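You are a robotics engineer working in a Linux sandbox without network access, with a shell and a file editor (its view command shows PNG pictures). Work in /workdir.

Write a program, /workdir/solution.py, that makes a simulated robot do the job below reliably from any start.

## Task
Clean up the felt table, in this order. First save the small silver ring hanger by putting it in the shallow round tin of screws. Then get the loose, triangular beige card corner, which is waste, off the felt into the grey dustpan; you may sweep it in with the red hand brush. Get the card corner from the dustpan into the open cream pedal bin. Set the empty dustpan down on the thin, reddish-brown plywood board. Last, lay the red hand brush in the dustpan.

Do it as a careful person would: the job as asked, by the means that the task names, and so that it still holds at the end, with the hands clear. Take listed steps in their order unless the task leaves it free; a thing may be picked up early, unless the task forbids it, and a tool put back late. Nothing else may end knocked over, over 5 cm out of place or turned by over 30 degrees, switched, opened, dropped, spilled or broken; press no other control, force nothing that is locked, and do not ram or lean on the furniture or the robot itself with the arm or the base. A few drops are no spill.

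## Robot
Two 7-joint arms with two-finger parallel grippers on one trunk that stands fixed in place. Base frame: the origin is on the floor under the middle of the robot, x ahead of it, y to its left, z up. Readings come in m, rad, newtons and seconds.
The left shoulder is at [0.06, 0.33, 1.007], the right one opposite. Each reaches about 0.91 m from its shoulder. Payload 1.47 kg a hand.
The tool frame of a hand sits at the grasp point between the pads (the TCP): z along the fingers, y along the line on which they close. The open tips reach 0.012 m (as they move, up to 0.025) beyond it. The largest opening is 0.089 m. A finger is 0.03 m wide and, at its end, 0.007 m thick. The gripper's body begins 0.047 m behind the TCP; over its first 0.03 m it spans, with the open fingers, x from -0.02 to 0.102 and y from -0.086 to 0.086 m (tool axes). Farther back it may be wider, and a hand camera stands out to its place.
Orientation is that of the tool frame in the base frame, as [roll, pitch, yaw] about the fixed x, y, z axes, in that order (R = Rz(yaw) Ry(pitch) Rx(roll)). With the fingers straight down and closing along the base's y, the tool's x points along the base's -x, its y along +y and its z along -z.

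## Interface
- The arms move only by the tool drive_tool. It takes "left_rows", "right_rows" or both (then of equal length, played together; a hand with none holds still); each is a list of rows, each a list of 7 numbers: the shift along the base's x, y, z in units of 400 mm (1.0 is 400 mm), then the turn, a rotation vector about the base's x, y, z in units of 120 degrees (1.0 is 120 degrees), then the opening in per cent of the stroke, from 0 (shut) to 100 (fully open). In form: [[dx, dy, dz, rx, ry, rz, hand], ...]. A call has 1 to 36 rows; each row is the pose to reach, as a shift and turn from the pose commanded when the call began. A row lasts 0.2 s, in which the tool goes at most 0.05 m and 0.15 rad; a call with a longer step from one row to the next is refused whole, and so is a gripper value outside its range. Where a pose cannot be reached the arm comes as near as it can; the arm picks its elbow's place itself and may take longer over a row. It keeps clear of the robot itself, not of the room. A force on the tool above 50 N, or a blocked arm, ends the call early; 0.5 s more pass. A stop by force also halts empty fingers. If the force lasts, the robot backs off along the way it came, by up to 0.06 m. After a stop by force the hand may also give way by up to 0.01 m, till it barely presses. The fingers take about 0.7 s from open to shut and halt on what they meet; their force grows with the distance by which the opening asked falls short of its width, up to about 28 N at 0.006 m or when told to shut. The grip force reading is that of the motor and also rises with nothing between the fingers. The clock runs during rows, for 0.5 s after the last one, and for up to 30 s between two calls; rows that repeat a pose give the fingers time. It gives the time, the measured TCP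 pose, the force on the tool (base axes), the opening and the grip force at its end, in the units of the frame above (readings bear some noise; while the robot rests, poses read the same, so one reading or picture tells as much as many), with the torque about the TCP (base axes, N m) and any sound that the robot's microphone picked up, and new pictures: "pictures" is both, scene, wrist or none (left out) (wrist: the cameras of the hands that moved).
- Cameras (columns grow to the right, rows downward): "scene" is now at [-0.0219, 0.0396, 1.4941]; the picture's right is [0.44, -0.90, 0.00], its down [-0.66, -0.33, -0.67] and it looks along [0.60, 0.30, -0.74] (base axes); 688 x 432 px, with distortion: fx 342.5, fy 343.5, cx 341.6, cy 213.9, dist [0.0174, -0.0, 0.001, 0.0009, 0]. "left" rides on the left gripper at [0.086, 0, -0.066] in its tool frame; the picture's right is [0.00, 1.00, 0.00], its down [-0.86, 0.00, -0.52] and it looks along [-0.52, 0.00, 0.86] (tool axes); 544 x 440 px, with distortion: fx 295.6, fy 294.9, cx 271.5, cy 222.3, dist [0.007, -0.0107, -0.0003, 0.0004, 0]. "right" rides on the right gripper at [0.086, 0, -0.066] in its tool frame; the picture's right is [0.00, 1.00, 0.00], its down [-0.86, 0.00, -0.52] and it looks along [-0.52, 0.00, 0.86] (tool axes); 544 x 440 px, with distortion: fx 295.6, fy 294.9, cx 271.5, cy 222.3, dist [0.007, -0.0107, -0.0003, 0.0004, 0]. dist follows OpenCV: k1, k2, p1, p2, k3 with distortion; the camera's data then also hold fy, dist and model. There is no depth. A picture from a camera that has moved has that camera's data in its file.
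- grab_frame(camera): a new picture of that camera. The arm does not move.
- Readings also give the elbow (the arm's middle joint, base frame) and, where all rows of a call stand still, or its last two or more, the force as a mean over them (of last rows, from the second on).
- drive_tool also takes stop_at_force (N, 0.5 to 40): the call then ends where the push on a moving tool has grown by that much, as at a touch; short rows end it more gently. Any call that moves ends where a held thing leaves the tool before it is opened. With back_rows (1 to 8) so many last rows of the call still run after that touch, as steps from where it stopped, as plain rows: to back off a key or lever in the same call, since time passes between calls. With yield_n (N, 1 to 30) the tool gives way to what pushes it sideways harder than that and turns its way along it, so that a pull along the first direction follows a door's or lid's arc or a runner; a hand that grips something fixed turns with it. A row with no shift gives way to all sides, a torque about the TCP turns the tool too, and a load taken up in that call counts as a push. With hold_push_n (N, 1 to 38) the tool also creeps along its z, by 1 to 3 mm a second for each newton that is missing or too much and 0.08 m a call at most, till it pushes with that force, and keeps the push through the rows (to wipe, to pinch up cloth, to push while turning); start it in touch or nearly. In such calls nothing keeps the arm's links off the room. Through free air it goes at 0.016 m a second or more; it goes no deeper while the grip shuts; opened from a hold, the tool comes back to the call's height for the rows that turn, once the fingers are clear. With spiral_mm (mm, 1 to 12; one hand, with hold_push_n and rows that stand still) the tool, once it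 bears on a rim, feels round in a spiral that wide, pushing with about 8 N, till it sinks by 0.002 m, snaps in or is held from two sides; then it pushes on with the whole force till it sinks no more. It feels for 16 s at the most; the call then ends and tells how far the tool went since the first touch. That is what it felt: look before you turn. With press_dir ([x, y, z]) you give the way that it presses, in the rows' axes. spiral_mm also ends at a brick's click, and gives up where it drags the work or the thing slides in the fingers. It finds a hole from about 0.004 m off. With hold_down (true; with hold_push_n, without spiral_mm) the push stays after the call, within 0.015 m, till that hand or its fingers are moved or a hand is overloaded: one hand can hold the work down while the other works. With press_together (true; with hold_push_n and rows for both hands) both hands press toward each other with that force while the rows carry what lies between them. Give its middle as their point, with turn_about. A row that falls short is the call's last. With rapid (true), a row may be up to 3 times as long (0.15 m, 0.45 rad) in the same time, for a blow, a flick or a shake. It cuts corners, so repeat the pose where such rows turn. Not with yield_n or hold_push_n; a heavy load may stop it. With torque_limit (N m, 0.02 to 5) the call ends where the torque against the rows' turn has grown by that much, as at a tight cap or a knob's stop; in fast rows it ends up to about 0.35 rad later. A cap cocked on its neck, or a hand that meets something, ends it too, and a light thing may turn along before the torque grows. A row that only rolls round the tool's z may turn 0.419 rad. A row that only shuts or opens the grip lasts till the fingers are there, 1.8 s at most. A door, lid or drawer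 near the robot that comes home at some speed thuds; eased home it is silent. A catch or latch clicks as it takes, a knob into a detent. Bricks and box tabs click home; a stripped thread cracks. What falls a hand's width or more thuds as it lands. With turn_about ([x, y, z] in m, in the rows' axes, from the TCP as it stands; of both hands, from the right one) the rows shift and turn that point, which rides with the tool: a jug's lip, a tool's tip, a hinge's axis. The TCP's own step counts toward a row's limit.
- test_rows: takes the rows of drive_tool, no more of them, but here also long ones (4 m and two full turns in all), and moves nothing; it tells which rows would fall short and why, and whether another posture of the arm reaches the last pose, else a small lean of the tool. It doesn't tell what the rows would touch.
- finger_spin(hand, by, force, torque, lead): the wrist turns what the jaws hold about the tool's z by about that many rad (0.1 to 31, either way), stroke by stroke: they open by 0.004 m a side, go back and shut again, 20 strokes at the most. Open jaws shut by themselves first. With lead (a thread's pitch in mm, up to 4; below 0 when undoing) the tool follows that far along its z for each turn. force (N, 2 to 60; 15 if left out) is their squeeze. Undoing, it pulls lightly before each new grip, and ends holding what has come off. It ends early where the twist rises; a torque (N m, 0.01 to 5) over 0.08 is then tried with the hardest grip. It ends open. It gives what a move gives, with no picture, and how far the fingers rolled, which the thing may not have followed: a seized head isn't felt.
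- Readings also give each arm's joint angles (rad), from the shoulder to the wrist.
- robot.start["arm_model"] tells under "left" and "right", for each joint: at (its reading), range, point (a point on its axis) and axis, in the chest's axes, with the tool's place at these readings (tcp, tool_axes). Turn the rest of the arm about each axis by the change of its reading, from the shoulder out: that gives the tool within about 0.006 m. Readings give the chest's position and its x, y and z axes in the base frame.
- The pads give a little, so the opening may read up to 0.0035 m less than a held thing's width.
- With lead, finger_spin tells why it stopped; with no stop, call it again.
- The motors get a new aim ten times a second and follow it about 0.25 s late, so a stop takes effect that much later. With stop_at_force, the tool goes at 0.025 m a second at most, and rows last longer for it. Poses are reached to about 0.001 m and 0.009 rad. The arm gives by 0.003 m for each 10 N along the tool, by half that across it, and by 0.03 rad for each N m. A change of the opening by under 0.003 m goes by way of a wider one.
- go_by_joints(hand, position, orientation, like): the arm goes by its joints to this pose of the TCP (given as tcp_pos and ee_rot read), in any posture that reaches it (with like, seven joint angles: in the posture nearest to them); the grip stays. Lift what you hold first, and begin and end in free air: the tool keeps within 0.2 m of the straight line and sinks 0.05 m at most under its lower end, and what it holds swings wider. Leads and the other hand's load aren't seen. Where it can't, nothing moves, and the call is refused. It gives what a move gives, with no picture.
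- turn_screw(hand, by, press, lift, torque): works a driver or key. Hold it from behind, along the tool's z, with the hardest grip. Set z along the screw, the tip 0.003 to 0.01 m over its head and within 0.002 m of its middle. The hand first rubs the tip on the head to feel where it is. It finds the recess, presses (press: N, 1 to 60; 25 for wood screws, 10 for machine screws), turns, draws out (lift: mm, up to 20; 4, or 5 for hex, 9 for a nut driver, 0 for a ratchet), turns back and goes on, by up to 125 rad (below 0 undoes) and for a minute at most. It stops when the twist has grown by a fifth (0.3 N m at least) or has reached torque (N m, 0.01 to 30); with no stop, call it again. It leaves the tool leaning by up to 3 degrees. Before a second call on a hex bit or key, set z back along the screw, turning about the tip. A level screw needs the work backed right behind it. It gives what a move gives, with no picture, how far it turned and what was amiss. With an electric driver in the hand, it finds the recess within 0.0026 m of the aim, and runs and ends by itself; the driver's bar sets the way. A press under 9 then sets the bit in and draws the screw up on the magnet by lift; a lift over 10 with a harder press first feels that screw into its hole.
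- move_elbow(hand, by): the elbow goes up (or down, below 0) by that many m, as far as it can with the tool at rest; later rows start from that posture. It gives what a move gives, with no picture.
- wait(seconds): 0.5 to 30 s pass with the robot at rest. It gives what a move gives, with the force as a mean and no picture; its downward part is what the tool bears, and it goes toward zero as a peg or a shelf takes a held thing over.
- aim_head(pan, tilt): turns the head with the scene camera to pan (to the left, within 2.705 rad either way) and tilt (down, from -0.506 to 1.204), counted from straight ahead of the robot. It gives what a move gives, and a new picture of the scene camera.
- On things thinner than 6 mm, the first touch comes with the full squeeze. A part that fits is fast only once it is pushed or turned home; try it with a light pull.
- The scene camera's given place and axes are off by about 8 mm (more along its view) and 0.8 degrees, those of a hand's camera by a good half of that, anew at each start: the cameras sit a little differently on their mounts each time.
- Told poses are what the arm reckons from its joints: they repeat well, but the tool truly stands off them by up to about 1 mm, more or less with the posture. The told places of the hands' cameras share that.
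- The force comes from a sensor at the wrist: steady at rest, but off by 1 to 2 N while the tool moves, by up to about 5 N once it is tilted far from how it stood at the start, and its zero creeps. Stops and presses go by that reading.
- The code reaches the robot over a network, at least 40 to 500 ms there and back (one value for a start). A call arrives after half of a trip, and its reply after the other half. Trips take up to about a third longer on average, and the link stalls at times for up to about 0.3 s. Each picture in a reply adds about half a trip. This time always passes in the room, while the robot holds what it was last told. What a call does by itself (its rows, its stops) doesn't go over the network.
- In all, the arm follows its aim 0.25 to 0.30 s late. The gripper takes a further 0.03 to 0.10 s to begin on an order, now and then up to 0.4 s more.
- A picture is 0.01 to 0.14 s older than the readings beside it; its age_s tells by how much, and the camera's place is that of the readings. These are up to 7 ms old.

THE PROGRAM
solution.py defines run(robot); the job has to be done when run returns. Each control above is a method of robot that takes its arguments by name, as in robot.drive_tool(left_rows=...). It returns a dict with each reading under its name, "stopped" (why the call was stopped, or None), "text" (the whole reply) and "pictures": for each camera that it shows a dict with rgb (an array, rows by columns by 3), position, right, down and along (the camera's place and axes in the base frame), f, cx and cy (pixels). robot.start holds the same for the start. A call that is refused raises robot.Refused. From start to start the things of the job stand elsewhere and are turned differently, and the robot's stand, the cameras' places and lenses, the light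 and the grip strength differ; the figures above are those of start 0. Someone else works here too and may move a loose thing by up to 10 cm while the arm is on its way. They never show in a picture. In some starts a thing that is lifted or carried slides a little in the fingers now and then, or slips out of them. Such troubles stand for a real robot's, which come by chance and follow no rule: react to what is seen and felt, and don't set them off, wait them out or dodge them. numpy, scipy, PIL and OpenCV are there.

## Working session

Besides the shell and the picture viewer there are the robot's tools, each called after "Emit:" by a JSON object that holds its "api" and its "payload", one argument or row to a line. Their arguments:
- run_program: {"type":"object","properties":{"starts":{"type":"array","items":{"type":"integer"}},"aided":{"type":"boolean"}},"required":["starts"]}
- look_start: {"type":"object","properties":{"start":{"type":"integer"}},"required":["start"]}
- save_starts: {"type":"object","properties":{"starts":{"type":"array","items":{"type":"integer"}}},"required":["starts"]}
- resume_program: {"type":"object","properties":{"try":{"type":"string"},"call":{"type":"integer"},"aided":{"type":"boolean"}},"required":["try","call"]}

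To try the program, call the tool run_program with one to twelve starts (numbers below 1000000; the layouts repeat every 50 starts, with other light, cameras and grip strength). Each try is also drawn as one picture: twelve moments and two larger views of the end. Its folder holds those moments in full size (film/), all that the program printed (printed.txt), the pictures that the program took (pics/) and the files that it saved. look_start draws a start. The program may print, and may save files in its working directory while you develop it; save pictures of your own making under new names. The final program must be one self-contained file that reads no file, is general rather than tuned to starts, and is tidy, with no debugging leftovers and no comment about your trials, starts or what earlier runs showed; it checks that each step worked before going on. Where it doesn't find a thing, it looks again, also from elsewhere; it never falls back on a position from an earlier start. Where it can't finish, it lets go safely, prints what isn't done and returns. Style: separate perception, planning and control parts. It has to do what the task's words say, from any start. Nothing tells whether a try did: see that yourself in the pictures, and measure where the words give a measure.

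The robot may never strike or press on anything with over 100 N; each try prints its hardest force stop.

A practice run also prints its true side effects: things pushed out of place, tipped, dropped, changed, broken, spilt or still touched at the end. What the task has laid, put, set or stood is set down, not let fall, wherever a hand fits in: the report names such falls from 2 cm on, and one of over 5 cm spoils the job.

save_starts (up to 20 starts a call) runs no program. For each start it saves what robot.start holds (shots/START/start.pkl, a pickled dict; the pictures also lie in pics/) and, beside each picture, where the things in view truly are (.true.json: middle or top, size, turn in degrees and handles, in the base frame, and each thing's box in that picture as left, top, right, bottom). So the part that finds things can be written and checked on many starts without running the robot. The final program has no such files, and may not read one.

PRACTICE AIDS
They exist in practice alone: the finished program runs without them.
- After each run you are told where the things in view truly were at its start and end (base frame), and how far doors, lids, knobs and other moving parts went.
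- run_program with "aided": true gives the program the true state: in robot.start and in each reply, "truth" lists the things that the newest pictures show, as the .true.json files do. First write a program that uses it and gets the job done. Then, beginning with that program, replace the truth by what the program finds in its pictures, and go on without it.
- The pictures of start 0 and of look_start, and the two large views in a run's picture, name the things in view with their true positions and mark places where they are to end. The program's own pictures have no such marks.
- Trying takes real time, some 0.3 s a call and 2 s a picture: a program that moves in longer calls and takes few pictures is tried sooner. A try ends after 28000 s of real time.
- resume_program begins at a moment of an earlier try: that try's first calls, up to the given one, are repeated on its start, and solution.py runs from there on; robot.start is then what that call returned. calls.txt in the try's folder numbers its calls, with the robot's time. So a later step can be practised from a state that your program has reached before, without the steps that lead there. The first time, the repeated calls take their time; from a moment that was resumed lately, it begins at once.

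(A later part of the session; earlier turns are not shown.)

```bash
cd /workdir; cat > dev/common.py <<'E'
import pickle,json,glob,os
import numpy as np
def load(s):
    d=pickle.load(open(f'/workdir/shots/{s}/start.pkl','rb'))
    T={}
    for c in ('scene','left','right'):
        for t in json.load(open(f'/workdir/shots/{s}/pics/000_{c}.true.json'))['things']: T[t['name']]=t
    return d,T
def starts(): return sorted(int(os.path.basename(p)) for p in glob.glob('/workdir/shots/*'))
E
cat > dev/summ2.py <<'E'
import sys; sys.path.insert(0,'dev')
from common import *
for s in starts():
    d,T=load(s)
    def f(n):
        t=T.get(n)
        return '(%5.2f %5.2f %4d)'%(t['centre'][0],t['centre'][1],t['yaw']) if t else '(      ----      )'
    print('%2d'%s,'pan',f('dustpan'),'card',f('card corner'),'tin',f('screw tin')[:12]+')','bin',f('pedal bin'),'brush',f('hand brush'),'board',f('plywood backing board'), 'h',f('picture hanger'))
E
python3 dev/summ2.py
python3 - <<'E'
import sys; sys.path.insert(0,'/workdir/dev')
from common import *
from PIL import Image
for k,ss in enumerate([range(1,7),range(7,13)]):
    W=Image.new('RGB',(688*2,432*3))
    for i,s in enumerate(ss):
        d,T=load(s); W.paste(Image.fromarray(d['pictures']['scene']['rgb']),(688*(i%2),432*(i//2)))
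    W.save(f'/workdir/view/m{k}.png')
E
```

```text
 0 pan ( 0.57  0.09  -90) card ( 0.41 -0.18 -137) tin ( 0.67 -0.22) bin ( 0.53  0.45  156) brush ( 0.96  0.55  154) board ( 0.90  0.15  -90) h ( 0.69  0.18    0)
 1 pan ( 0.37  0.29  -90) card ( 0.43 -0.12  -42) tin ( 0.47  0.00) bin ( 0.33  0.67 -108) brush ( 0.82  0.65   -7) board ( 0.70  0.35  -90) h ( 0.49  0.38    0)
 2 pan ( 0.37  0.19  -90) card ( 0.40 -0.04  -11) tin ( 0.47 -0.15) bin ( 0.34  0.51    0) brush ( 0.81  0.66 -167) board ( 0.74  0.36  106) h ( 0.49  0.28    0)
 3 pan ( 0.37  0.29  -90) card ( 0.41  0.02   85) tin ( 0.53  0.00) bin ( 0.33  0.65  -97) brush ( 0.90  0.65 -162) board ( 0.86  0.39    0) h ( 0.49  0.38    0)
 4 pan ( 0.37  0.19  -90) card ( 0.36 -0.36  -99) tin ( 0.56 -0.03) bin ( 0.35  0.58 -102) brush ( 0.69  0.55  -10) board ( 0.78  0.27   -6) h ( 0.49  0.28    0)
 5 pan ( 0.37  0.19  -90) card ( 0.27 -0.18 -147) tin ( 0.56 -0.08) bin ( 0.32  0.58 -172) brush ( 0.58  0.58  117) board ( 0.70  0.25  -90) h ( 0.49  0.28    0)
 6 pan ( 0.37  0.19  -90) card ( 0.35 -0.06    1) tin ( 0.47 -0.05) bin ( 0.31  0.54 -114) brush ( 0.60  0.58  -57) board ( 0.70  0.25  -90) h ( 0.49  0.28    0)
 7 pan ( 0.37  0.24  -90) card ( 0.33 -0.11   40) tin ( 0.54 -0.08) bin ( 0.35  0.61  168) brush ( 0.69  0.64  -42) board ( 0.73  0.28 -174) h ( 0.49  0.33    0)
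 8 pan ( 0.42  0.14  -90) card ( 0.39 -0.26  -59) tin ( 0.52 -0.11) bin ( 0.36  0.49  -97) brush ( 0.69  0.65    3) board ( 0.82  0.29  112) h ( 0.54  0.23    0)
 9 pan ( 0.40 -0.55 -135) card ( 0.22 -0.78   97) tin ( 0.31 -0.90) bin ( 0.57 -0.25  144) brush (      ----      ) board ( 0.73 -0.80  130) h ( 0.55 -0.57  -45)
10 pan ( 0.37  0.19  -90) card ( 0.23 -0.11  127) tin ( 0.44 -0.18) bin ( 0.34  0.57  161) brush ( 0.89  0.59 -111) board ( 0.70  0.25  -90) h ( 0.49  0.28    0)
11 pan ( 0.37  0.24  -90) card ( 0.30 -0.01  136) tin ( 0.54 -0.04) bin ( 0.36  0.64   -9) brush ( 0.78  0.62  -34) board ( 0.70  0.30  -90) h ( 0.49  0.33    0)
12 pan ( 0.37  0.24  -90) card ( 0.37 -0.14   28) tin ( 0.55 -0.03) bin ( 0.32  0.58  -73) brush ( 0.72  0.61    2) board ( 0.70  0.30  -90) h ( 0.49  0.33    0)
13 pan ( 0.37  0.19  -90) card ( 0.30 -0.04  -38) tin ( 0.56 -0.14) bin ( 0.34  0.51    0) brush ( 0.63  0.49   -6) board ( 0.76  0.26   15) h ( 0.49  0.28    0)
14 pan ( 0.37  0.39  -90) card ( 0.40 -0.09  -57) tin ( 0.44  0.10) bin ( 0.34  0.73 -172) brush ( 0.82  0.85 -155) board ( 0.77  0.51 -106) h ( 0.49  0.48    0)
15 pan ( 0.57  0.09  -90) card ( 0.59 -0.41  -73) tin ( 0.71 -0.23) bin ( 0.51  0.47  167) brush ( 0.81  0.48 -139) board ( 0.90  0.15  -90) h ( 0.69  0.18    0)
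16 pan ( 0.37  0.19  -90) card ( 0.41 -0.14   14) tin ( 0.51 -0.14) bin ( 0.40  0.56   78) brush ( 0.82  0.59  -57) board ( 0.70  0.25  -90) h ( 0.49  0.28    0)
17 pan ( 0.37  0.24  -90) card ( 0.28 -0.12    3) tin ( 0.45 -0.06) bin ( 0.37  0.60  165) brush ( 0.93  0.65  157) board ( 0.74  0.34    7) h ( 0.49  0.33    0)
18 pan ( 0.37  0.39  -90) card ( 0.23  0.11 -175) tin ( 0.54  0.09) bin ( 0.32  0.74   82) brush (      ----      ) board ( 0.70  0.45  -90) h ( 0.49  0.48    0)
19 pan ( 0.42  0.24  -90) card ( 0.29 -0.04 -149) tin ( 0.50 -0.00) bin ( 0.32  0.63   87) brush ( 0.68  0.53  179) board ( 0.75  0.30  -90) h ( 0.54  0.33    0)
20 pan ( 0.37  0.19  -90) card ( 0.37 -0.23  -81) tin ( 0.54 -0.06) bin ( 0.28  0.57   87) brush ( 0.67  0.55 -167) board ( 0.70  0.25  -90) h ( 0.49  0.28    0)
21 pan ( 0.37  0.14  -90) card ( 0.24 -0.15 -143) tin ( 0.48 -0.11) bin ( 0.38  0.50   -5) brush ( 0.75  0.49   25) board ( 0.70  0.20  -90) h ( 0.49  0.23    0)
22 pan ( 0.37  0.19  -90) card ( 0.42 -0.30  -59) tin ( 0.50 -0.10) bin ( 0.36  0.57   89) brush ( 0.79  0.56   43) board ( 0.76  0.24 -173) h ( 0.49  0.28    0)
23 pan ( 0.37  0.29  -90) card ( 0.34 -0.12  -98) tin ( 0.47  0.04) bin ( 0.28  0.66 -168) brush ( 0.80  0.69  -69) board ( 0.70  0.35  -90) h ( 0.49  0.38    0)
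24 pan ( 0.42  0.24  -90) card ( 0.40 -0.23  179) tin ( 0.55 -0.11) bin ( 0.32  0.60   91) brush ( 0.67  0.60 -151) board ( 0.75  0.30  -90) h ( 0.54  0.33    0)
25 pan ( 0.37  0.19  -90) card ( 0.28 -0.23    7) tin ( 0.55 -0.16) bin ( 0.28  0.53   91) brush ( 0.68  0.58  137) board ( 0.70  0.25  -90) h ( 0.49  0.28    0)
26 pan ( 0.37  0.29  -90) card ( 0.38 -0.16  -48) tin ( 0.48 -0.03) bin ( 0.39  0.67 -102) brush ( 0.77  0.73  -23) board ( 0.79  0.43  -12) h ( 0.49  0.38    0)
27 pan ( 0.37  0.39  -90) card ( 0.21 -0.15 -161) tin ( 0.48  0.07) bin ( 0.37  0.77  106) brush ( 0.69  0.84  -24) board ( 0.70  0.45  -90) h ( 0.49  0.48    0)
28 pan ( 0.37  0.24  -90) card ( 0.23  0.01 -104) tin ( 0.50 -0.11) bin ( 0.33  0.62   83) brush ( 0.67  0.59  172) board ( 0.72  0.31  -79) h ( 0.49  0.33    0)
29 pan ( 0.37  0.19  -90) card ( 0.34 -0.22 -113) tin ( 0.47 -0.08) bin ( 0.36  0.58  -86) brush ( 0.66  0.59  -45) board ( 0.70  0.25  -90) h ( 0.49  0.28    0)
30 pan ( 0.37  0.24  -90) card ( 0.23 -0.01 -177) tin ( 0.56 -0.02) bin ( 0.28  0.60 -100) brush ( 0.63  0.55    3) board ( 0.77  0.34 -180) h ( 0.49  0.33    0)
31 pan ( 0.37  0.29  -90) card ( 0.25 -0.15  100) tin ( 0.56 -0.03) bin ( 0.34  0.61    0) brush (      ----      ) board ( 0.88  0.46   -3) h ( 0.49  0.38    0)
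32 pan ( 0.37  0.19  -90) card ( 0.42 -0.04  -28) tin ( 0.54 -0.15) bin ( 0.30  0.51   -2) brush ( 0.91  0.60  160) board ( 0.76  0.29   78) h ( 0.49  0.28    0)
33 pan ( 0.37  0.29  -90) card ( 0.40 -0.22   44) tin ( 0.48  0.01) bin ( 0.31  0.67  -26) brush ( 0.80  0.66  -23) board ( 0.70  0.35  -90) h ( 0.49  0.38    0)
34 pan ( 0.37  0.14  -90) card ( 0.27 -0.34 -100) tin ( 0.57 -0.13) bin ( 0.33  0.54 -100) brush ( 0.75  0.52   -6) board ( 0.77  0.22  -11) h ( 0.49  0.23    0)
35 pan ( 0.37  0.29  -90) card ( 0.43 -0.12  -95) tin ( 0.56  0.14) bin ( 0.39  0.66   31) brush ( 0.87  0.69  -68) board ( 0.87  0.39   -2) h ( 0.49  0.38    0)
36 pan ( 0.37  0.19  -90) card ( 0.28 -0.29 -170) tin ( 0.53 -0.10) bin ( 0.34  0.59    8) brush ( 0.70  0.60   -2) board ( 0.70  0.25  -90) h ( 0.49  0.28    0)
37 pan ( 0.42  0.34  -90) card ( 0.28  0.08   21) tin ( 0.53  0.02) bin ( 0.33  0.69   94) brush ( 0.71  0.75   18) board ( 0.82  0.43  170) h ( 0.54  0.43    0)
38 pan ( 0.42  0.24  -90) card ( 0.27 -0.24   93) tin ( 0.55 -0.04) bin ( 0.43  0.59   62) brush ( 0.97  0.62  180) board ( 0.75  0.30  -90) h ( 0.54  0.33    0)
39 pan ( 0.37  0.14  -90) card ( 0.37 -0.32  -83) tin ( 0.51 -0.16) bin ( 0.33  0.52  -86) brush ( 0.77  0.47  -11) board ( 0.73  0.24  178) h ( 0.49  0.23    0)
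```

View /workdir/view/m0.png

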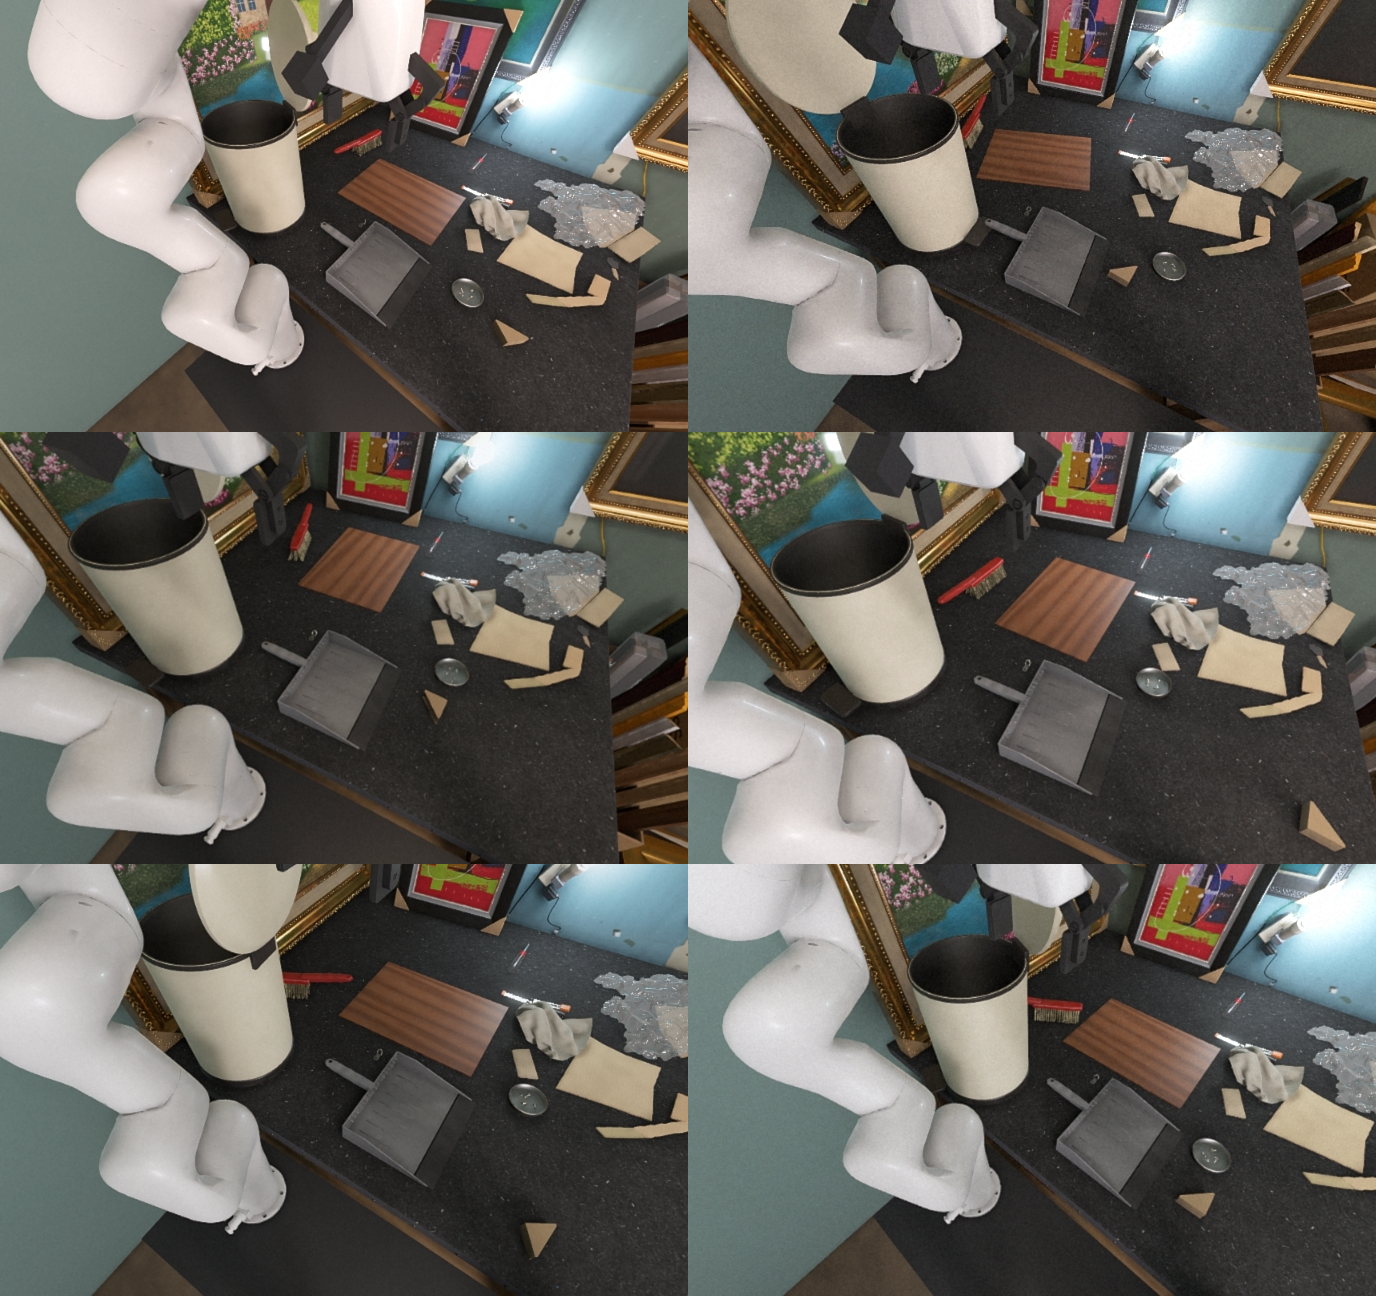

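View /workdir/view/m1.png

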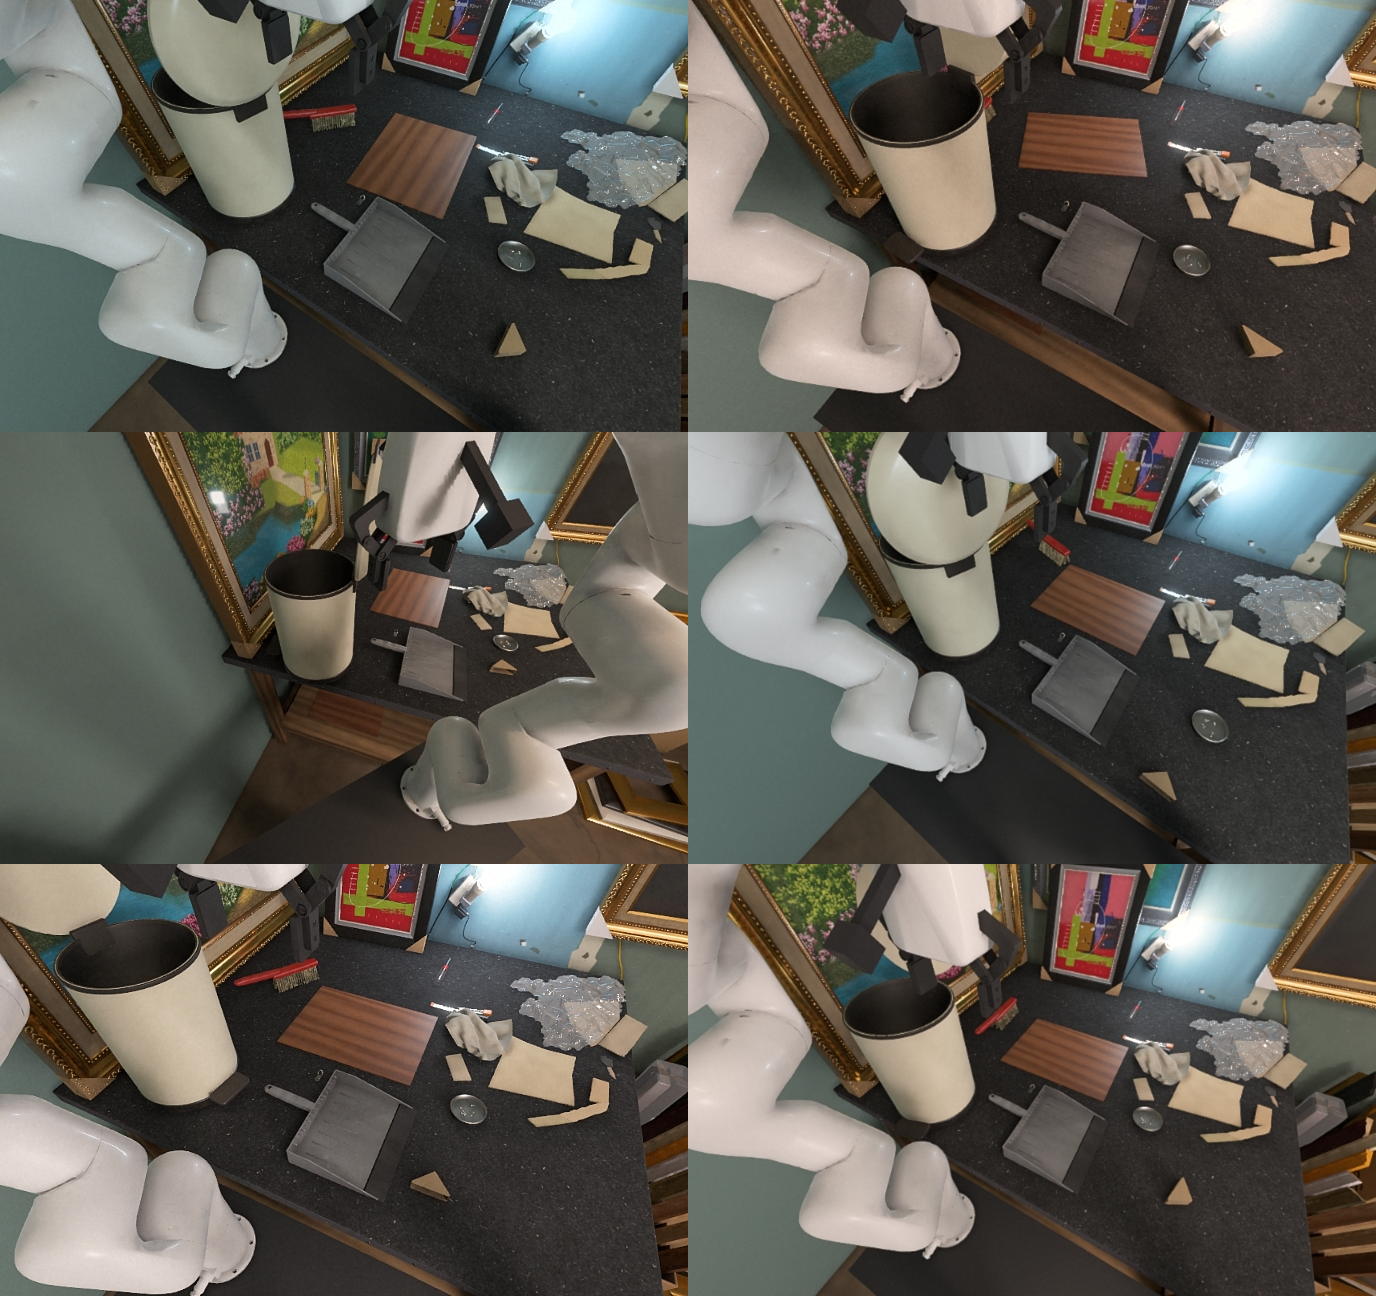

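```bash
cd /workdir; cat > solution.py <<'E'
import pickle, numpy as np
def run(robot):
    print(dir(robot))
    out=[robot.start]
    for pan,tilt in [(1.2,0.6),(0.8,0.3),(1.6,0.2),(0.1,0.3),(0.0,0.9),(-0.6,0.9),(-0.9,0.4),(2.5,0.9),(-2.5,0.9),(0,1.2)]:
        r=robot.aim_head(pan=pan,tilt=tilt); out.append(r)
    print(r['text']); print(r.keys())
    t=robot.test_rows(left_rows=[[1.5,0,-1,0,0,0,100]])
    print(t)
    pickle.dump(out,open('log.pkl','wb'))
E
```

```text
(no output)
```

Emit:
{"api": "run_program", "payload": {
  "starts": [1],
  "aided": true
}}

```text
start 1: the program ran to its end; ended at 24 s after 11 calls; force stops 0; side effects: none; picture: runs/003_start1/film.png
truly, at the start (base frame, m): picture hanger middle [0.489, 0.38, 0.807], turned 0.0 degrees; screw tin middle [0.467, 0.003, 0.807], turned -64.0 degrees; card corner middle [0.43, -0.116, 0.813], turned -42.0 degrees; dustpan middle [0.37, 0.288, 0.832], turned -90.0 degrees; pedal bin middle [0.332, 0.667, 0.972], turned -108.0 degrees; plywood backing board middle [0.7, 0.35, 0.802], turned -90.0 degrees; hand brush middle [0.822, 0.647, 0.839], turned -7.0 degrees
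truly, at the end (base frame, m): picture hanger middle [0.489, 0.38, 0.807], turned 0.0 degrees; screw tin middle [0.467, 0.003, 0.807], turned -64.0 degrees; card corner middle [0.43, -0.116, 0.813], turned -42.0 degrees; dustpan middle [0.37, 0.288, 0.832], turned -90.0 degrees; pedal bin middle [0.332, 0.667, 0.972], turned -108.0 degrees; plywood backing board middle [0.7, 0.35, 0.802], turned -90.0 degrees; hand brush middle [0.822, 0.647, 0.839], turned -7.0 degrees
86, -0.475, -0.176, 1.279, -0.113, 2.33, -2.388]
left_elbow: [0.019, 0.409, 1.2912]
right_tcp_pos: [0.3274, -0.3309, 1.2291]
right_ee_rot: [-3.14, 0.0, 3.14]
right_wrist_force: [0.0, 0.0, 0.0]
right_moment: [0.01, 0.01, 0.01]
right_gripper_width: 0.0888
right_gripper_force: 0.0
right_joint angles: [1.052, -0.702, -0.497, 1.731, -0.351, 2.025, -2.641]
right_elbow: [0.0061, -0.4759, 1.2609]
chest position: [-0.0002, -0.0001, 1.0068]
chest axes: [[1.0, 0.0, 0.0], [0.0, 1.0, 0.0], [0.0, 0.0, 1.0]]
head pan, tilt: [-0.002, 1.199]
dict_keys(['stopped', 'text', 'time', 'left_tcp_pos', 'left_ee_rot', 'left_wrist_force', 'left_moment', 'left_gripper_width', 'left_gripper_force', 'left_joint angles', 'left_elbow', 'right_tcp_pos', 'right_ee_rot', 'right_wrist_force', 'right_moment', 'right_gripper_width', 'right_gripper_force', 'right_joint angles', 'right_elbow', 'chest position', 'chest axes', 'head pan, tilt', 'truth', 'pictures'])
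{'stopped': None, 'text': 'left hand would fall short: row 1 (row 1: the arm is stretched; short by 0.107 m and 0.0 rad; no clear posture reaches the last pose from here; it does with the tool turned by [0.0, -0.524, 0.0] rad about the base axes)', 'left hand would fall short': 'row 1 (row 1: the arm is stretched; short by 0.107 m and 0.0 rad; no clear posture reaches the last pose from here; it does with the tool turned by [0.0, -0.524, 0.0] rad about the base axes)', 'truth': [{'name': 'picture hanger', 'centre': [0.489, 0.38, 0.807], 'size': [0.033, 0.017, 0.016], 'yaw': 0.0, 'tilt': 2, 'foot_top_z': [0.798, 0.815]}, {'name': 'screw tin', 'centre': [0.467, 0.003, 0.807], 'size': [0.084, 0.081, 0.014], 'yaw': -64.0, 'tilt': 0, 'foot_top_z': [0.8, 0.814]}, {'name': 'card corner', 'centre': [0.43, -0.116, 0.813], 'size': [0.054, 0.054, 0.027], 'yaw': -42.0, 'tilt': 0, 'foot_top_z': [0.8, 0.827]}, {'name': 'dustpan', 'centre': [0.37, 0.288, 0.832], 'size': [0.343, 0.245, 0.064], 'yaw': -90.0, 'tilt': 0, 'foot_top_z': [0.8, 0.864], 'handles': [[0.37, 0.407, 0.849]]}, {'name': 'pedal bin', 'centre': [0.332, 0.667, 0.972], 'size': [0.25, 0.25, 0.345], 'yaw': -108.0, 'tilt': 0, 'foot_top_z': [0.8, 1.145]}, {'name': 'plywood backing board', 'centre': [0.7, 0.35, 0.802], 'size': [0.39, 0.29, 0.004], 'yaw': -90.0, 'tilt': 0, 'foot_top_z': [0.8, 0.804]}, {'name': 'hand brush', 'centre': [0.822, 0.647, 0.839], 'size': [0.284, 0.036, 0.078], 'yaw': -7.0, 'tilt': 0, 'foot_top_z': [0.8, 0.878], 'handles': [[0.738, 0.657, 0.863]]}], 'pictures': {}}
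```

```bash
cd /workdir; ls -R runs/003_start1; head -c 1200 runs/003_start1/printed.txt; cat runs/003_start1/calls.txt; python3 - <<'E'
import pickle,glob
from PIL import Image
L=pickle.load(open(glob.glob('/workdir/runs/003_start1/**/log.pkl',recursive=True)[0],'rb'))
W=Image.new('RGB',(688*2,432*5))
for i,r in enumerate(L[1:]):
    p=r['pictures']['scene']; W.paste(Image.fromarray(p['rgb']),(688*(i%2),432*(i//2)))
    print(r['head pan, tilt'],p['position'],p['along'],p['right'])
W.crop((0,0,1376,1296)).save('/workdir/view/a.png');W.crop((0,1296,1376,2160)).save('/workdir/view/b.png')
E
```

```text
runs/003_start1:
calls.txt
film
film.png
log.pkl
pics
printed.txt
solution.py

runs/003_start1/film:
00_0s.png
01_1s.png
02_3s.png
03_5s.png
04_7s.png
05_9s.png
06_11s.png
07_13s.png
08_16s.png
09_21s.png
10_24s.png
11_24s.png

runs/003_start1/pics:
000_left.json
000_left.png
000_right.json
000_right.png
000_scene.json
000_scene.png
001_scene.json
001_scene.png
002_scene.json
002_scene.png
003_scene.json
003_scene.png
004_scene.json
004_scene.png
005_scene.json
005_scene.png
006_scene.json
006_scene.png
007_scene.json
007_scene.png
008_scene.json
008_scene.png
009_scene.json
009_scene.png
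010_scene.json
010_scene.png
['Refused', '__class__', '__delattr__', '__dict__', '__dir__', '__doc__', '__eq__', '__firstlineno__', '__format__', '__ge__', '__getattr__', '__getattribute__', '__getstate__', '__gt__', '__hash__', '__init__', '__init_subclass__', '__le__', '__lt__', '__module__', '__ne__', '__new__', '__reduce__', '__reduce_ex__', '__repr__', '__setattr__', '__sizeof__', '__static_attributes__', '__str__', '__subclasshook__', '__weakref__', '_answer', '_n', 'start']
time: 23.9
left_tcp_pos: [0.2237, 0.2298, 1.3359]
left_ee_rot: [3.14, 0.002, -3.136]
left_wrist_force: [0.0, 0.1, 0.2]
left_moment: [0.0, -0.01, 0.0]
left_gripper_width: 0.0888
left_gripper_force: 0.1
left_joint angles: [0.986, -0.475, -0.176, 1.279, -0.113, 2.33, -2.388]
left_elbow: [0.019, 0.409, 1.2912]
right_tcp_pos: [0.3274, -0.3309, 1.2291]
right_ee_rot: [-3.14, 0.0, 3.14]
right_wrist_force: [0.0, 0.0, 0.0]
right_moment: [0.01, 0.01, 0.01]
right_gripper_width: 0.0888
right_gripper_force: 0.0
right_joint angles: [1.052, -0.702, -0.497, 1.731, -0.351, 2.025, -2.641]
right_elbow: [0.0061, -0.4759, 1.2609]
chest position: [-0.0002, -0.0001, 1.0068]
chest axes: [[1.0, 0.0, 0.0], [0.0, 1.0, 0.0], [0.0, 0.0, 1.0]]
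head pan, tilt: [-0.1 1.5 s aim_head
2 3.1 s aim_head
3 5.0 s aim_head
4 7.4 s aim_head
5 9.1 s aim_head
6 10.9 s aim_head
7 12.6 s aim_head
8 16.2 s aim_head
9 20.9 s aim_head
10 23.9 s aim_head
11 24.3 s test_rows
[1.203, 0.6] [-0.067   0.0905  1.5189] [ 0.2976  0.7697 -0.5648] [ 0.9327 -0.3606  0.    ]
[0.801, 0.3] [-0.0301  0.0742  1.5492] [ 0.665   0.686  -0.2952] [ 0.718 -0.696  0.   ]
[1.602, 0.201] [-0.1052  0.1034  1.5595] [-0.0301  0.9796 -0.1989] [0.9995 0.0307 0.    ]
[0.099, 0.302] [8.000e-04 1.030e-02 1.549e+00] [ 0.9501  0.095  -0.297 ] [ 0.0995 -0.995   0.    ]
[0.002, 0.902] [-2.0100e-02  1.0000e-04  1.4917e+00] [ 0.6202  0.001  -0.7844] [ 0.0016 -1.      0.    ]
[-0.6, 0.902] [-0.0344 -0.0463  1.4917] [ 0.512  -0.3499 -0.7845] [-0.5643 -0.8256  0.    ]
[-0.899, 0.4] [-0.0384 -0.0801  1.539 ] [ 0.5736 -0.7211 -0.3887] [-0.7826 -0.6225  0.    ]
[2.498, 0.902] [-0.1676  0.0491  1.4917] [-0.4963  0.372  -0.7844] [0.5998 0.8001 0.    ]
[-2.499, 0.901] [-0.1676 -0.0491  1.4917] [-0.4967 -0.3719 -0.7842] [-0.5993  0.8005  0.    ]
[-0.002, 1.199] [-4.2200e-02 -1.0000e-04  1.4705e+00] [ 3.637e-01 -6.000e-04 -9.315e-01] [-0.0016 -1.      0.    ]
```

View /workdir/view/a.png

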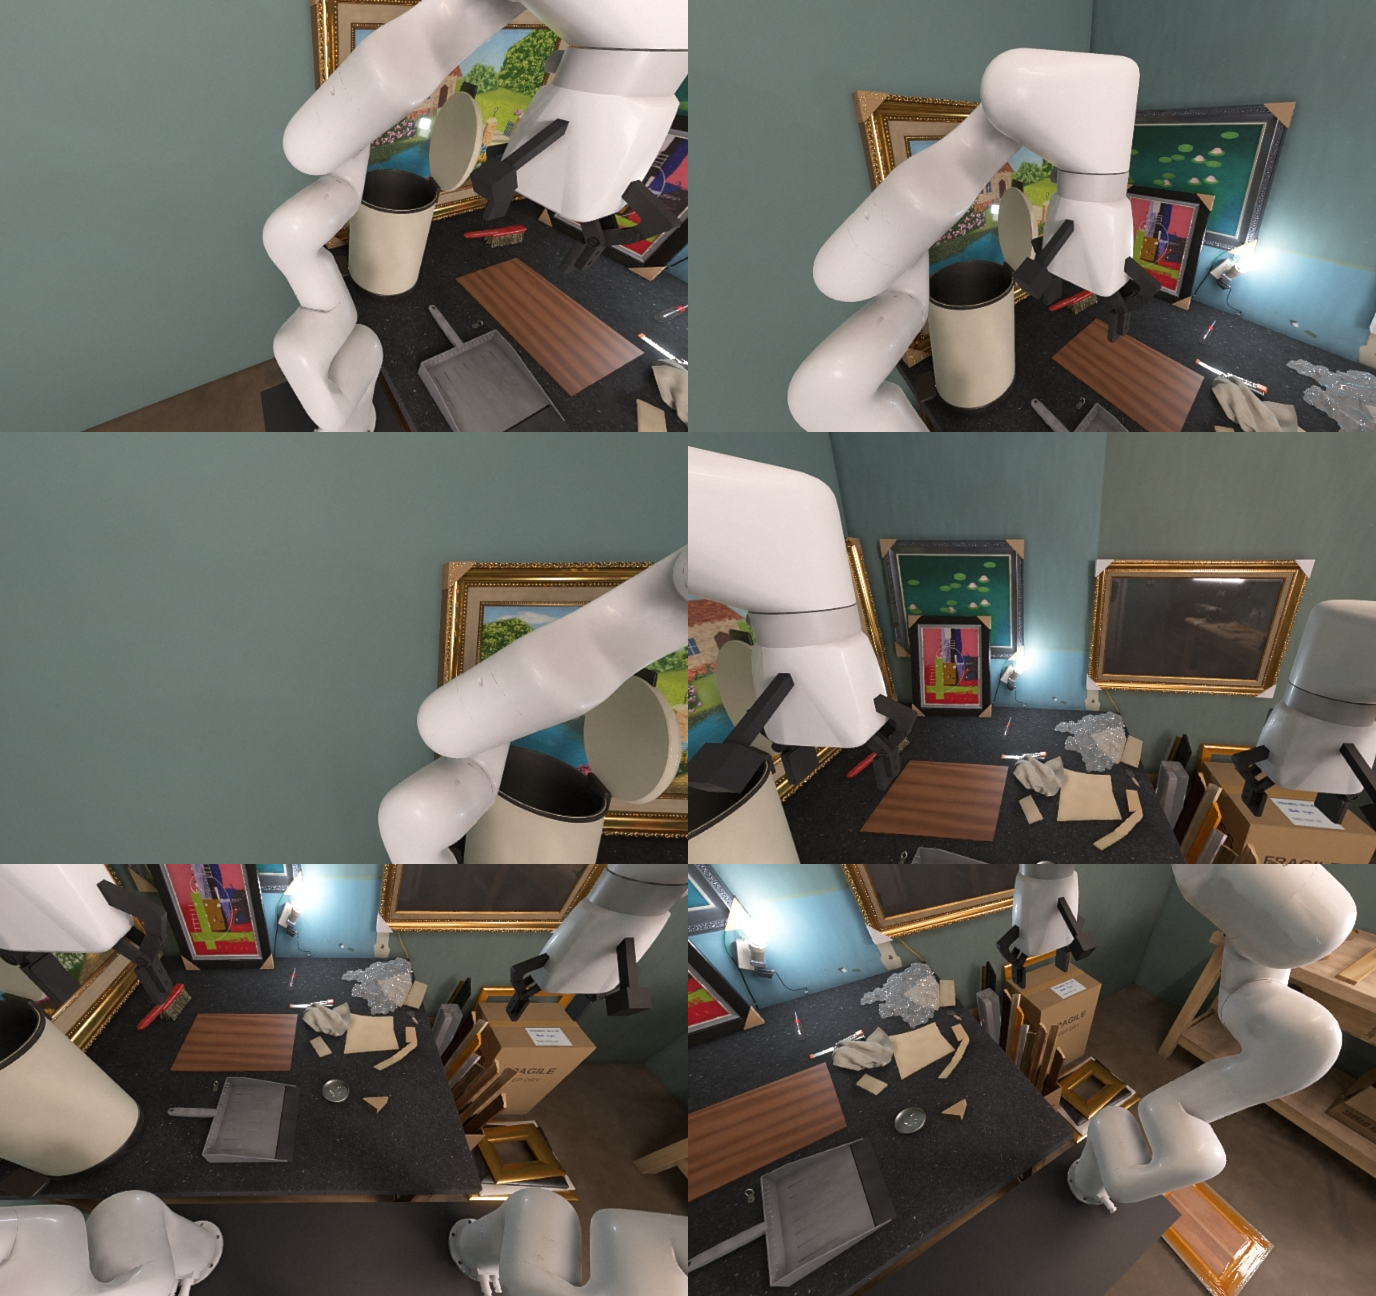

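View /workdir/runs/003_start1/film.png

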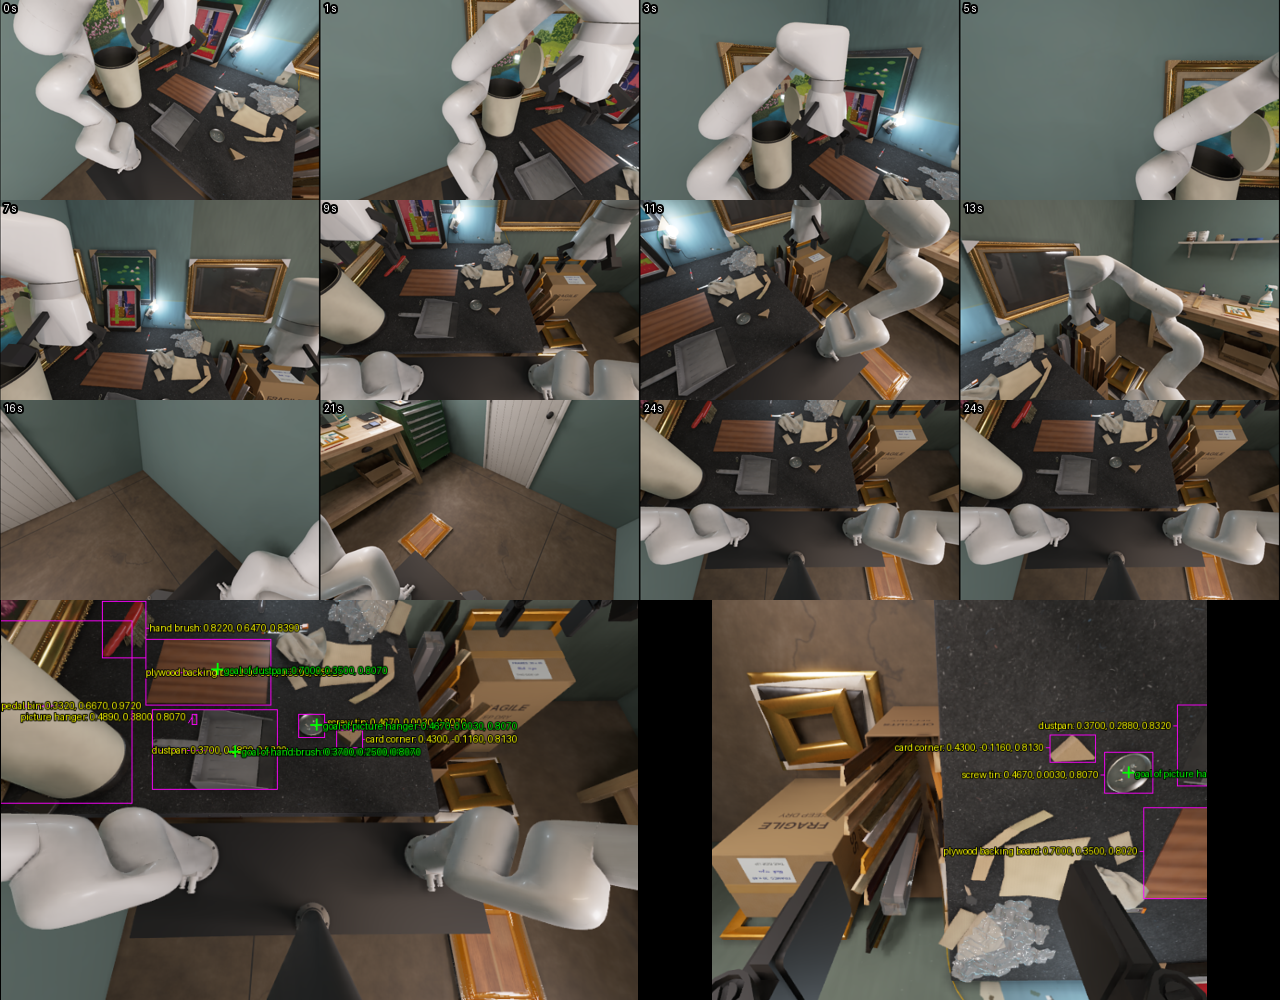

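```bash
cd /workdir; cat > dev/zero.py <<'E'
import sys; sys.path.insert(0,'/workdir/dev')
from common import *
from scipy.spatial.transform import Rotation as Ro
np.set_printoptions(precision=4,suppress=True)
for s in (0,1,9):
  d,T=load(s)
  for h in ('left','right'):
    m=d['arm_model'][h]
    P=np.array(m['point']);A=np.array(m['axis']);tcp=np.array(m['tcp']);ax=np.array(m['tool_axes'])
    for j in range(7):
        R=Ro.from_rotvec(-m['at'][j]*A[j]/np.linalg.norm(A[j])).as_matrix();p=P[j].copy()
        P[j+1:]=(P[j+1:]-p)@R.T+p;A[j+1:]=A[j+1:]@R.T;tcp=R@(tcp-p)+p;ax=ax@R.T
    print(s,h);print(np.c_[P,A]);print(tcp);print(ax)
E
python3 dev/zero.py
```

```text
0 left
[[ 0.06    0.33    0.      0.      0.     -1.    ]
 [ 0.06    0.33    0.      0.      1.      0.    ]
 [ 0.06    0.33    0.293  -0.0001 -0.     -1.    ]
 [ 0.1125  0.3301  0.293   0.0001  1.0001 -0.    ]
 [ 0.035   0.33    0.6355  0.     -0.     -1.    ]
 [ 0.035   0.33    0.6355  0.0003  1.     -0.    ]
 [-0.0409  0.33    0.7325 -0.     -0.     -1.    ]]
[-0.0409  0.33    0.8823]
[[-1.      0.0004  0.    ]
 [-0.0004 -1.      0.    ]
 [ 0.      0.      1.    ]]
0 right
[[ 0.06   -0.33    0.      0.      0.      1.    ]
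 [ 0.06   -0.33    0.     -0.      1.      0.    ]
 [ 0.06   -0.33    0.293   0.      0.      1.    ]
 [ 0.1125 -0.3299  0.293  -0.0001  1.      0.    ]
 [ 0.035  -0.33    0.6355 -0.     -0.      1.    ]
 [ 0.035  -0.33    0.6355  0.      1.     -0.0001]
 [-0.041  -0.33    0.7324  0.      0.0001  1.    ]]
[-0.041  -0.33    0.8822]
[[-1.     -0.      0.    ]
 [ 0.     -1.      0.0001]
 [ 0.      0.0001  1.    ]]
1 left
[[ 0.06    0.33    0.      0.      0.     -1.    ]
 [ 0.06    0.33    0.      0.      1.      0.    ]
 [ 0.06    0.33    0.293  -0.     -0.     -1.    ]
 [ 0.1125  0.33    0.2931  0.0001  1.     -0.0001]
 [ 0.0351  0.33    0.6355  0.     -0.     -1.    ]
 [ 0.0351  0.33    0.6355  0.      1.     -0.0001]
 [-0.0409  0.33    0.7325  0.0001 -0.0001 -1.    ]]
[-0.0409  0.33    0.8823]
[[-1.      0.0001 -0.0001]
 [-0.0001 -1.      0.0001]
 [-0.0001  0.0001  1.    ]]
1 right
[[ 0.06   -0.33    0.      0.      0.      1.    ]
 [ 0.06   -0.33    0.      0.      1.      0.    ]
 [ 0.06   -0.33    0.2929  0.0001 -0.      1.0001]
 [ 0.1125 -0.33    0.293  -0.      1.      0.    ]
 [ 0.0351 -0.33    0.6355  0.     -0.0001  1.    ]
 [ 0.0351 -0.33    0.6355  0.      1.      0.    ]
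 [-0.0409 -0.33    0.7324 -0.      0.      1.    ]]
[-0.0409 -0.3299  0.8822]
[[-1.     -0.0001 -0.    ]
 [ 0.0001 -1.      0.    ]
 [-0.      0.      1.    ]]
9 left
[[ 0.06    0.33    0.      0.      0.     -1.    ]
 [ 0.06    0.33    0.     -0.      1.      0.    ]
 [ 0.0601  0.33    0.293  -0.     -0.     -1.    ]
 [ 0.1124  0.3301  0.293  -0.      1.     -0.    ]
 [ 0.0349  0.33    0.6356 -0.      0.     -1.    ]
 [ 0.0349  0.33    0.6356 -0.      1.     -0.    ]
 [-0.041   0.33    0.7327 -0.0001  0.     -1.    ]]
[-0.041   0.33    0.8825]
[[-1.     -0.0001  0.0002]
 [ 0.0001 -1.     -0.    ]
 [ 0.0001 -0.      1.    ]]
9 right
[[ 0.06   -0.33    0.      0.      0.      1.    ]
 [ 0.06   -0.33    0.     -0.      1.      0.    ]
 [ 0.06   -0.33    0.293  -0.      0.      1.    ]
 [ 0.1125 -0.33    0.293   0.      1.      0.    ]
 [ 0.035  -0.33    0.6355  0.      0.0001  1.    ]
 [ 0.035  -0.33    0.6355 -0.0001  1.     -0.    ]
 [-0.041  -0.33    0.7325 -0.     -0.      1.    ]]
[-0.041  -0.33    0.8823]
[[-1.  0. -0.]
 [-0. -1. -0.]
 [-0. -0.  1.]]
```

```bash
cd /workdir; mkdir -p dev/src; cat > dev/kin0.py <<'E'
import numpy as np
from scipy.spatial.transform import Rotation
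SH={'left':np.array([0.06,0.33,1.007]),'right':np.array([0.06,-0.33,1.007])}
SG={'left':np.array([-1,1,-1,1,-1,1,-1.]),'right':np.ones(7)}
LIM=np.array([[-3.05433, 3.05433], [-2.02458, 2.05949], [-3.05433, 3.05433], [-0.05236, 3.15905], [-3.05433, 3.05433], [-1.65806, 3.10669], [-3.05433, 3.05433]])
UA=np.array([0.0525,0,0.293]);FA=np.array([-0.0775,0,0.3425]);WR=np.array([-0.076,0,0.2468]);FLIP=np.diag([-1.,-1,1])
def rz(a):
    a=np.asarray(a,float);c,s=np.cos(a),np.sin(a);R=np.zeros(a.shape+(3,3));R[...,0,0]=c;R[...,1,1]=c;R[...,0,1]=-s;R[...,1,0]=s;R[...,2,2]=1;return R
def ry(a):
    a=np.asarray(a,float);c,s=np.cos(a),np.sin(a);R=np.zeros(a.shape+(3,3));R[...,0,0]=c;R[...,2,2]=c;R[...,0,2]=s;R[...,2,0]=-s;R[...,1,1]=1;return R
def frames(h,q):
    q=np.asarray(q)*SG[h]
    R1=rz(q[...,0]);R2=R1@ry(q[...,1]);R3=R2@rz(q[...,2]);R4=R3@ry(q[...,3]);R5=R4@rz(q[...,4]);R6=R5@ry(q[...,5]);R7=R6@rz(q[...,6])@FLIP
    S=np.broadcast_to(SH[h],q.shape[:-1]+(3,));E=S+R3@UA;W=E+R4@FA;T=W+R6@WR
    return [(S,R1),(S,R2),(E,R3),(E,R4),(W,R5),(W,R6),(T,R7)]
def fk(h,q): return frames(h,q)[-1]
def wrap(a): return (a+np.pi)%(2*np.pi)-np.pi
def ik(h,p,R,n=180):
    q7=np.linspace(-3.0,3.0,n)
    R6=(R@FLIP)@rz(-q7);v=p-R6@WR-SH[h]
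    la,lb=np.linalg.norm(UA),np.linalg.norm(FA)
    c=((v*v).sum(-1)-la*la-lb*lb)/(2*la*lb);ok=abs(c)<1
    q7,R6,v,c=q7[ok],R6[ok],v[ok],c[ok]
    q4=np.arctan2(UA[0],UA[2])-np.arctan2(FA[0],FA[2])+np.arccos(c)
    v4=ry(-q4)@UA+FA;v6=np.einsum('nji,nj->ni',R6,v)
    r=np.hypot(v6[:,0],v6[:,2]);ok=abs(v4[:,2])<r
    q7,R6,q4,v4,v6,r=[x[ok] for x in (q7,R6,q4,v4,v6,r)]
    out=[]
    for s in (1,-1):
        q6=wrap(s*np.arccos(v4[:,2]/r)-np.arctan2(v6[:,0],v6[:,2]))
        w=np.einsum('nij,nj->ni',ry(q6),v6)
        q5=wrap(np.arctan2(v4[:,1],v4[:,0])-np.arctan2(w[:,1],w[:,0]))
        R3=R6@ry(-q6)@rz(-q5)@ry(-q4)
        for t in (1,-1):
            q2=t*np.arccos(np.clip(R3[:,2,2],-1,1));q1=np.arctan2(t*R3[:,1,2],t*R3[:,0,2]);q3=np.arctan2(t*R3[:,2,1],-t*R3[:,2,0])
            out.append(np.stack([q1,q2,q3,q4,q5,q6,q7],1))
    Q=np.concatenate(out)*SG[h]
    return Q[((Q>LIM[:,0]+0.03)&(Q<LIM[:,1]-0.03)).all(1)]
def rpy(R): return Rotation.from_matrix(R).as_euler('xyz').tolist()
def mat(e): return Rotation.from_euler('xyz',e).as_matrix()
def unit(v): v=np.asarray(v,float);return v/np.linalg.norm(v)
CAMP=np.array([0.086,0,-0.066]);CAMA=unit([-0.52,0,0.86])
def look_pose(target,eye,yaw):
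    "tool pose with the hand camera at eye looking at target; picture's down ~ direction yaw"
    a=unit(np.array(target)-eye);dn=np.array([np.cos(yaw),np.sin(yaw),0]);r=unit(np.cross(dn,a));dn=np.cross(a,r)
    C=np.stack([r,dn,a],1);Ct=np.stack([[0,1,0],np.cross(CAMA,[0,1,0]),CAMA],1)
    R=C@Ct.T;return np.array(eye)-R@CAMP,R
E
python3 - <<'E'
import sys; sys.path.insert(0,'/workdir/dev')
from common import *; from kin0 import *
np.set_printoptions(precision=4,suppress=True)
for s in (0,1,9):
  d,T=load(s)
  for h in ('left','right'):
    q=np.array(d['arm_model'][h]['at']);p,R=fk(h,q);print(p-d[h+'_tcp_pos'],np.array(rpy(R)),d[h+'_ee_rot'])
    Q=ik(h,p,R);print(len(Q),np.abs(fk(h,Q)[0]-p).max(),np.abs(fk(h,Q)[1]-R).max(),np.abs(Q-q).max(1).min())
E
```

```text
[-0.0001  0.0001  0.0001] [ 3.1411 -0.0015  3.1378] [-3.142, -0.002, 3.138]
137 4.718447854656915e-16 6.628812082576374e-16 0.03249912704698121
[-0.0001  0.0002 -0.0001] [ 3.139   0.0007 -3.1368] [3.14, 0.0, -3.136]
83 7.216449660063518e-16 1.2065001775418693e-15 0.054887753862404826
[-0.0001  0.0001 -0.0001] [ 3.1396  0.001  -3.137 ] [3.14, 0.002, -3.136]
217 7.494005416219807e-16 6.756747938929664e-16 0.01979012623088805
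[-0.0001  0.0001 -0.0001] [-3.1401 -0.0001  3.14  ] [-3.14, 0.0, 3.14]
252 5.551115123125783e-16 6.589780804366896e-16 0.014845511178482429
[ 0.0001 -0.0001 -0.    ] [ 3.1412 -0.0016  3.1408] [3.142, -0.001, 3.141]
254 4.996003610813204e-16 6.466181756703548e-16 0.012711985557927408
[-0.      0.      0.0001] [-3.1409 -0.0014 -3.1411] [-3.141, -0.002, -3.142]
275 7.216449660063518e-16 7.361190650090332e-16 0.029834483466508965
```

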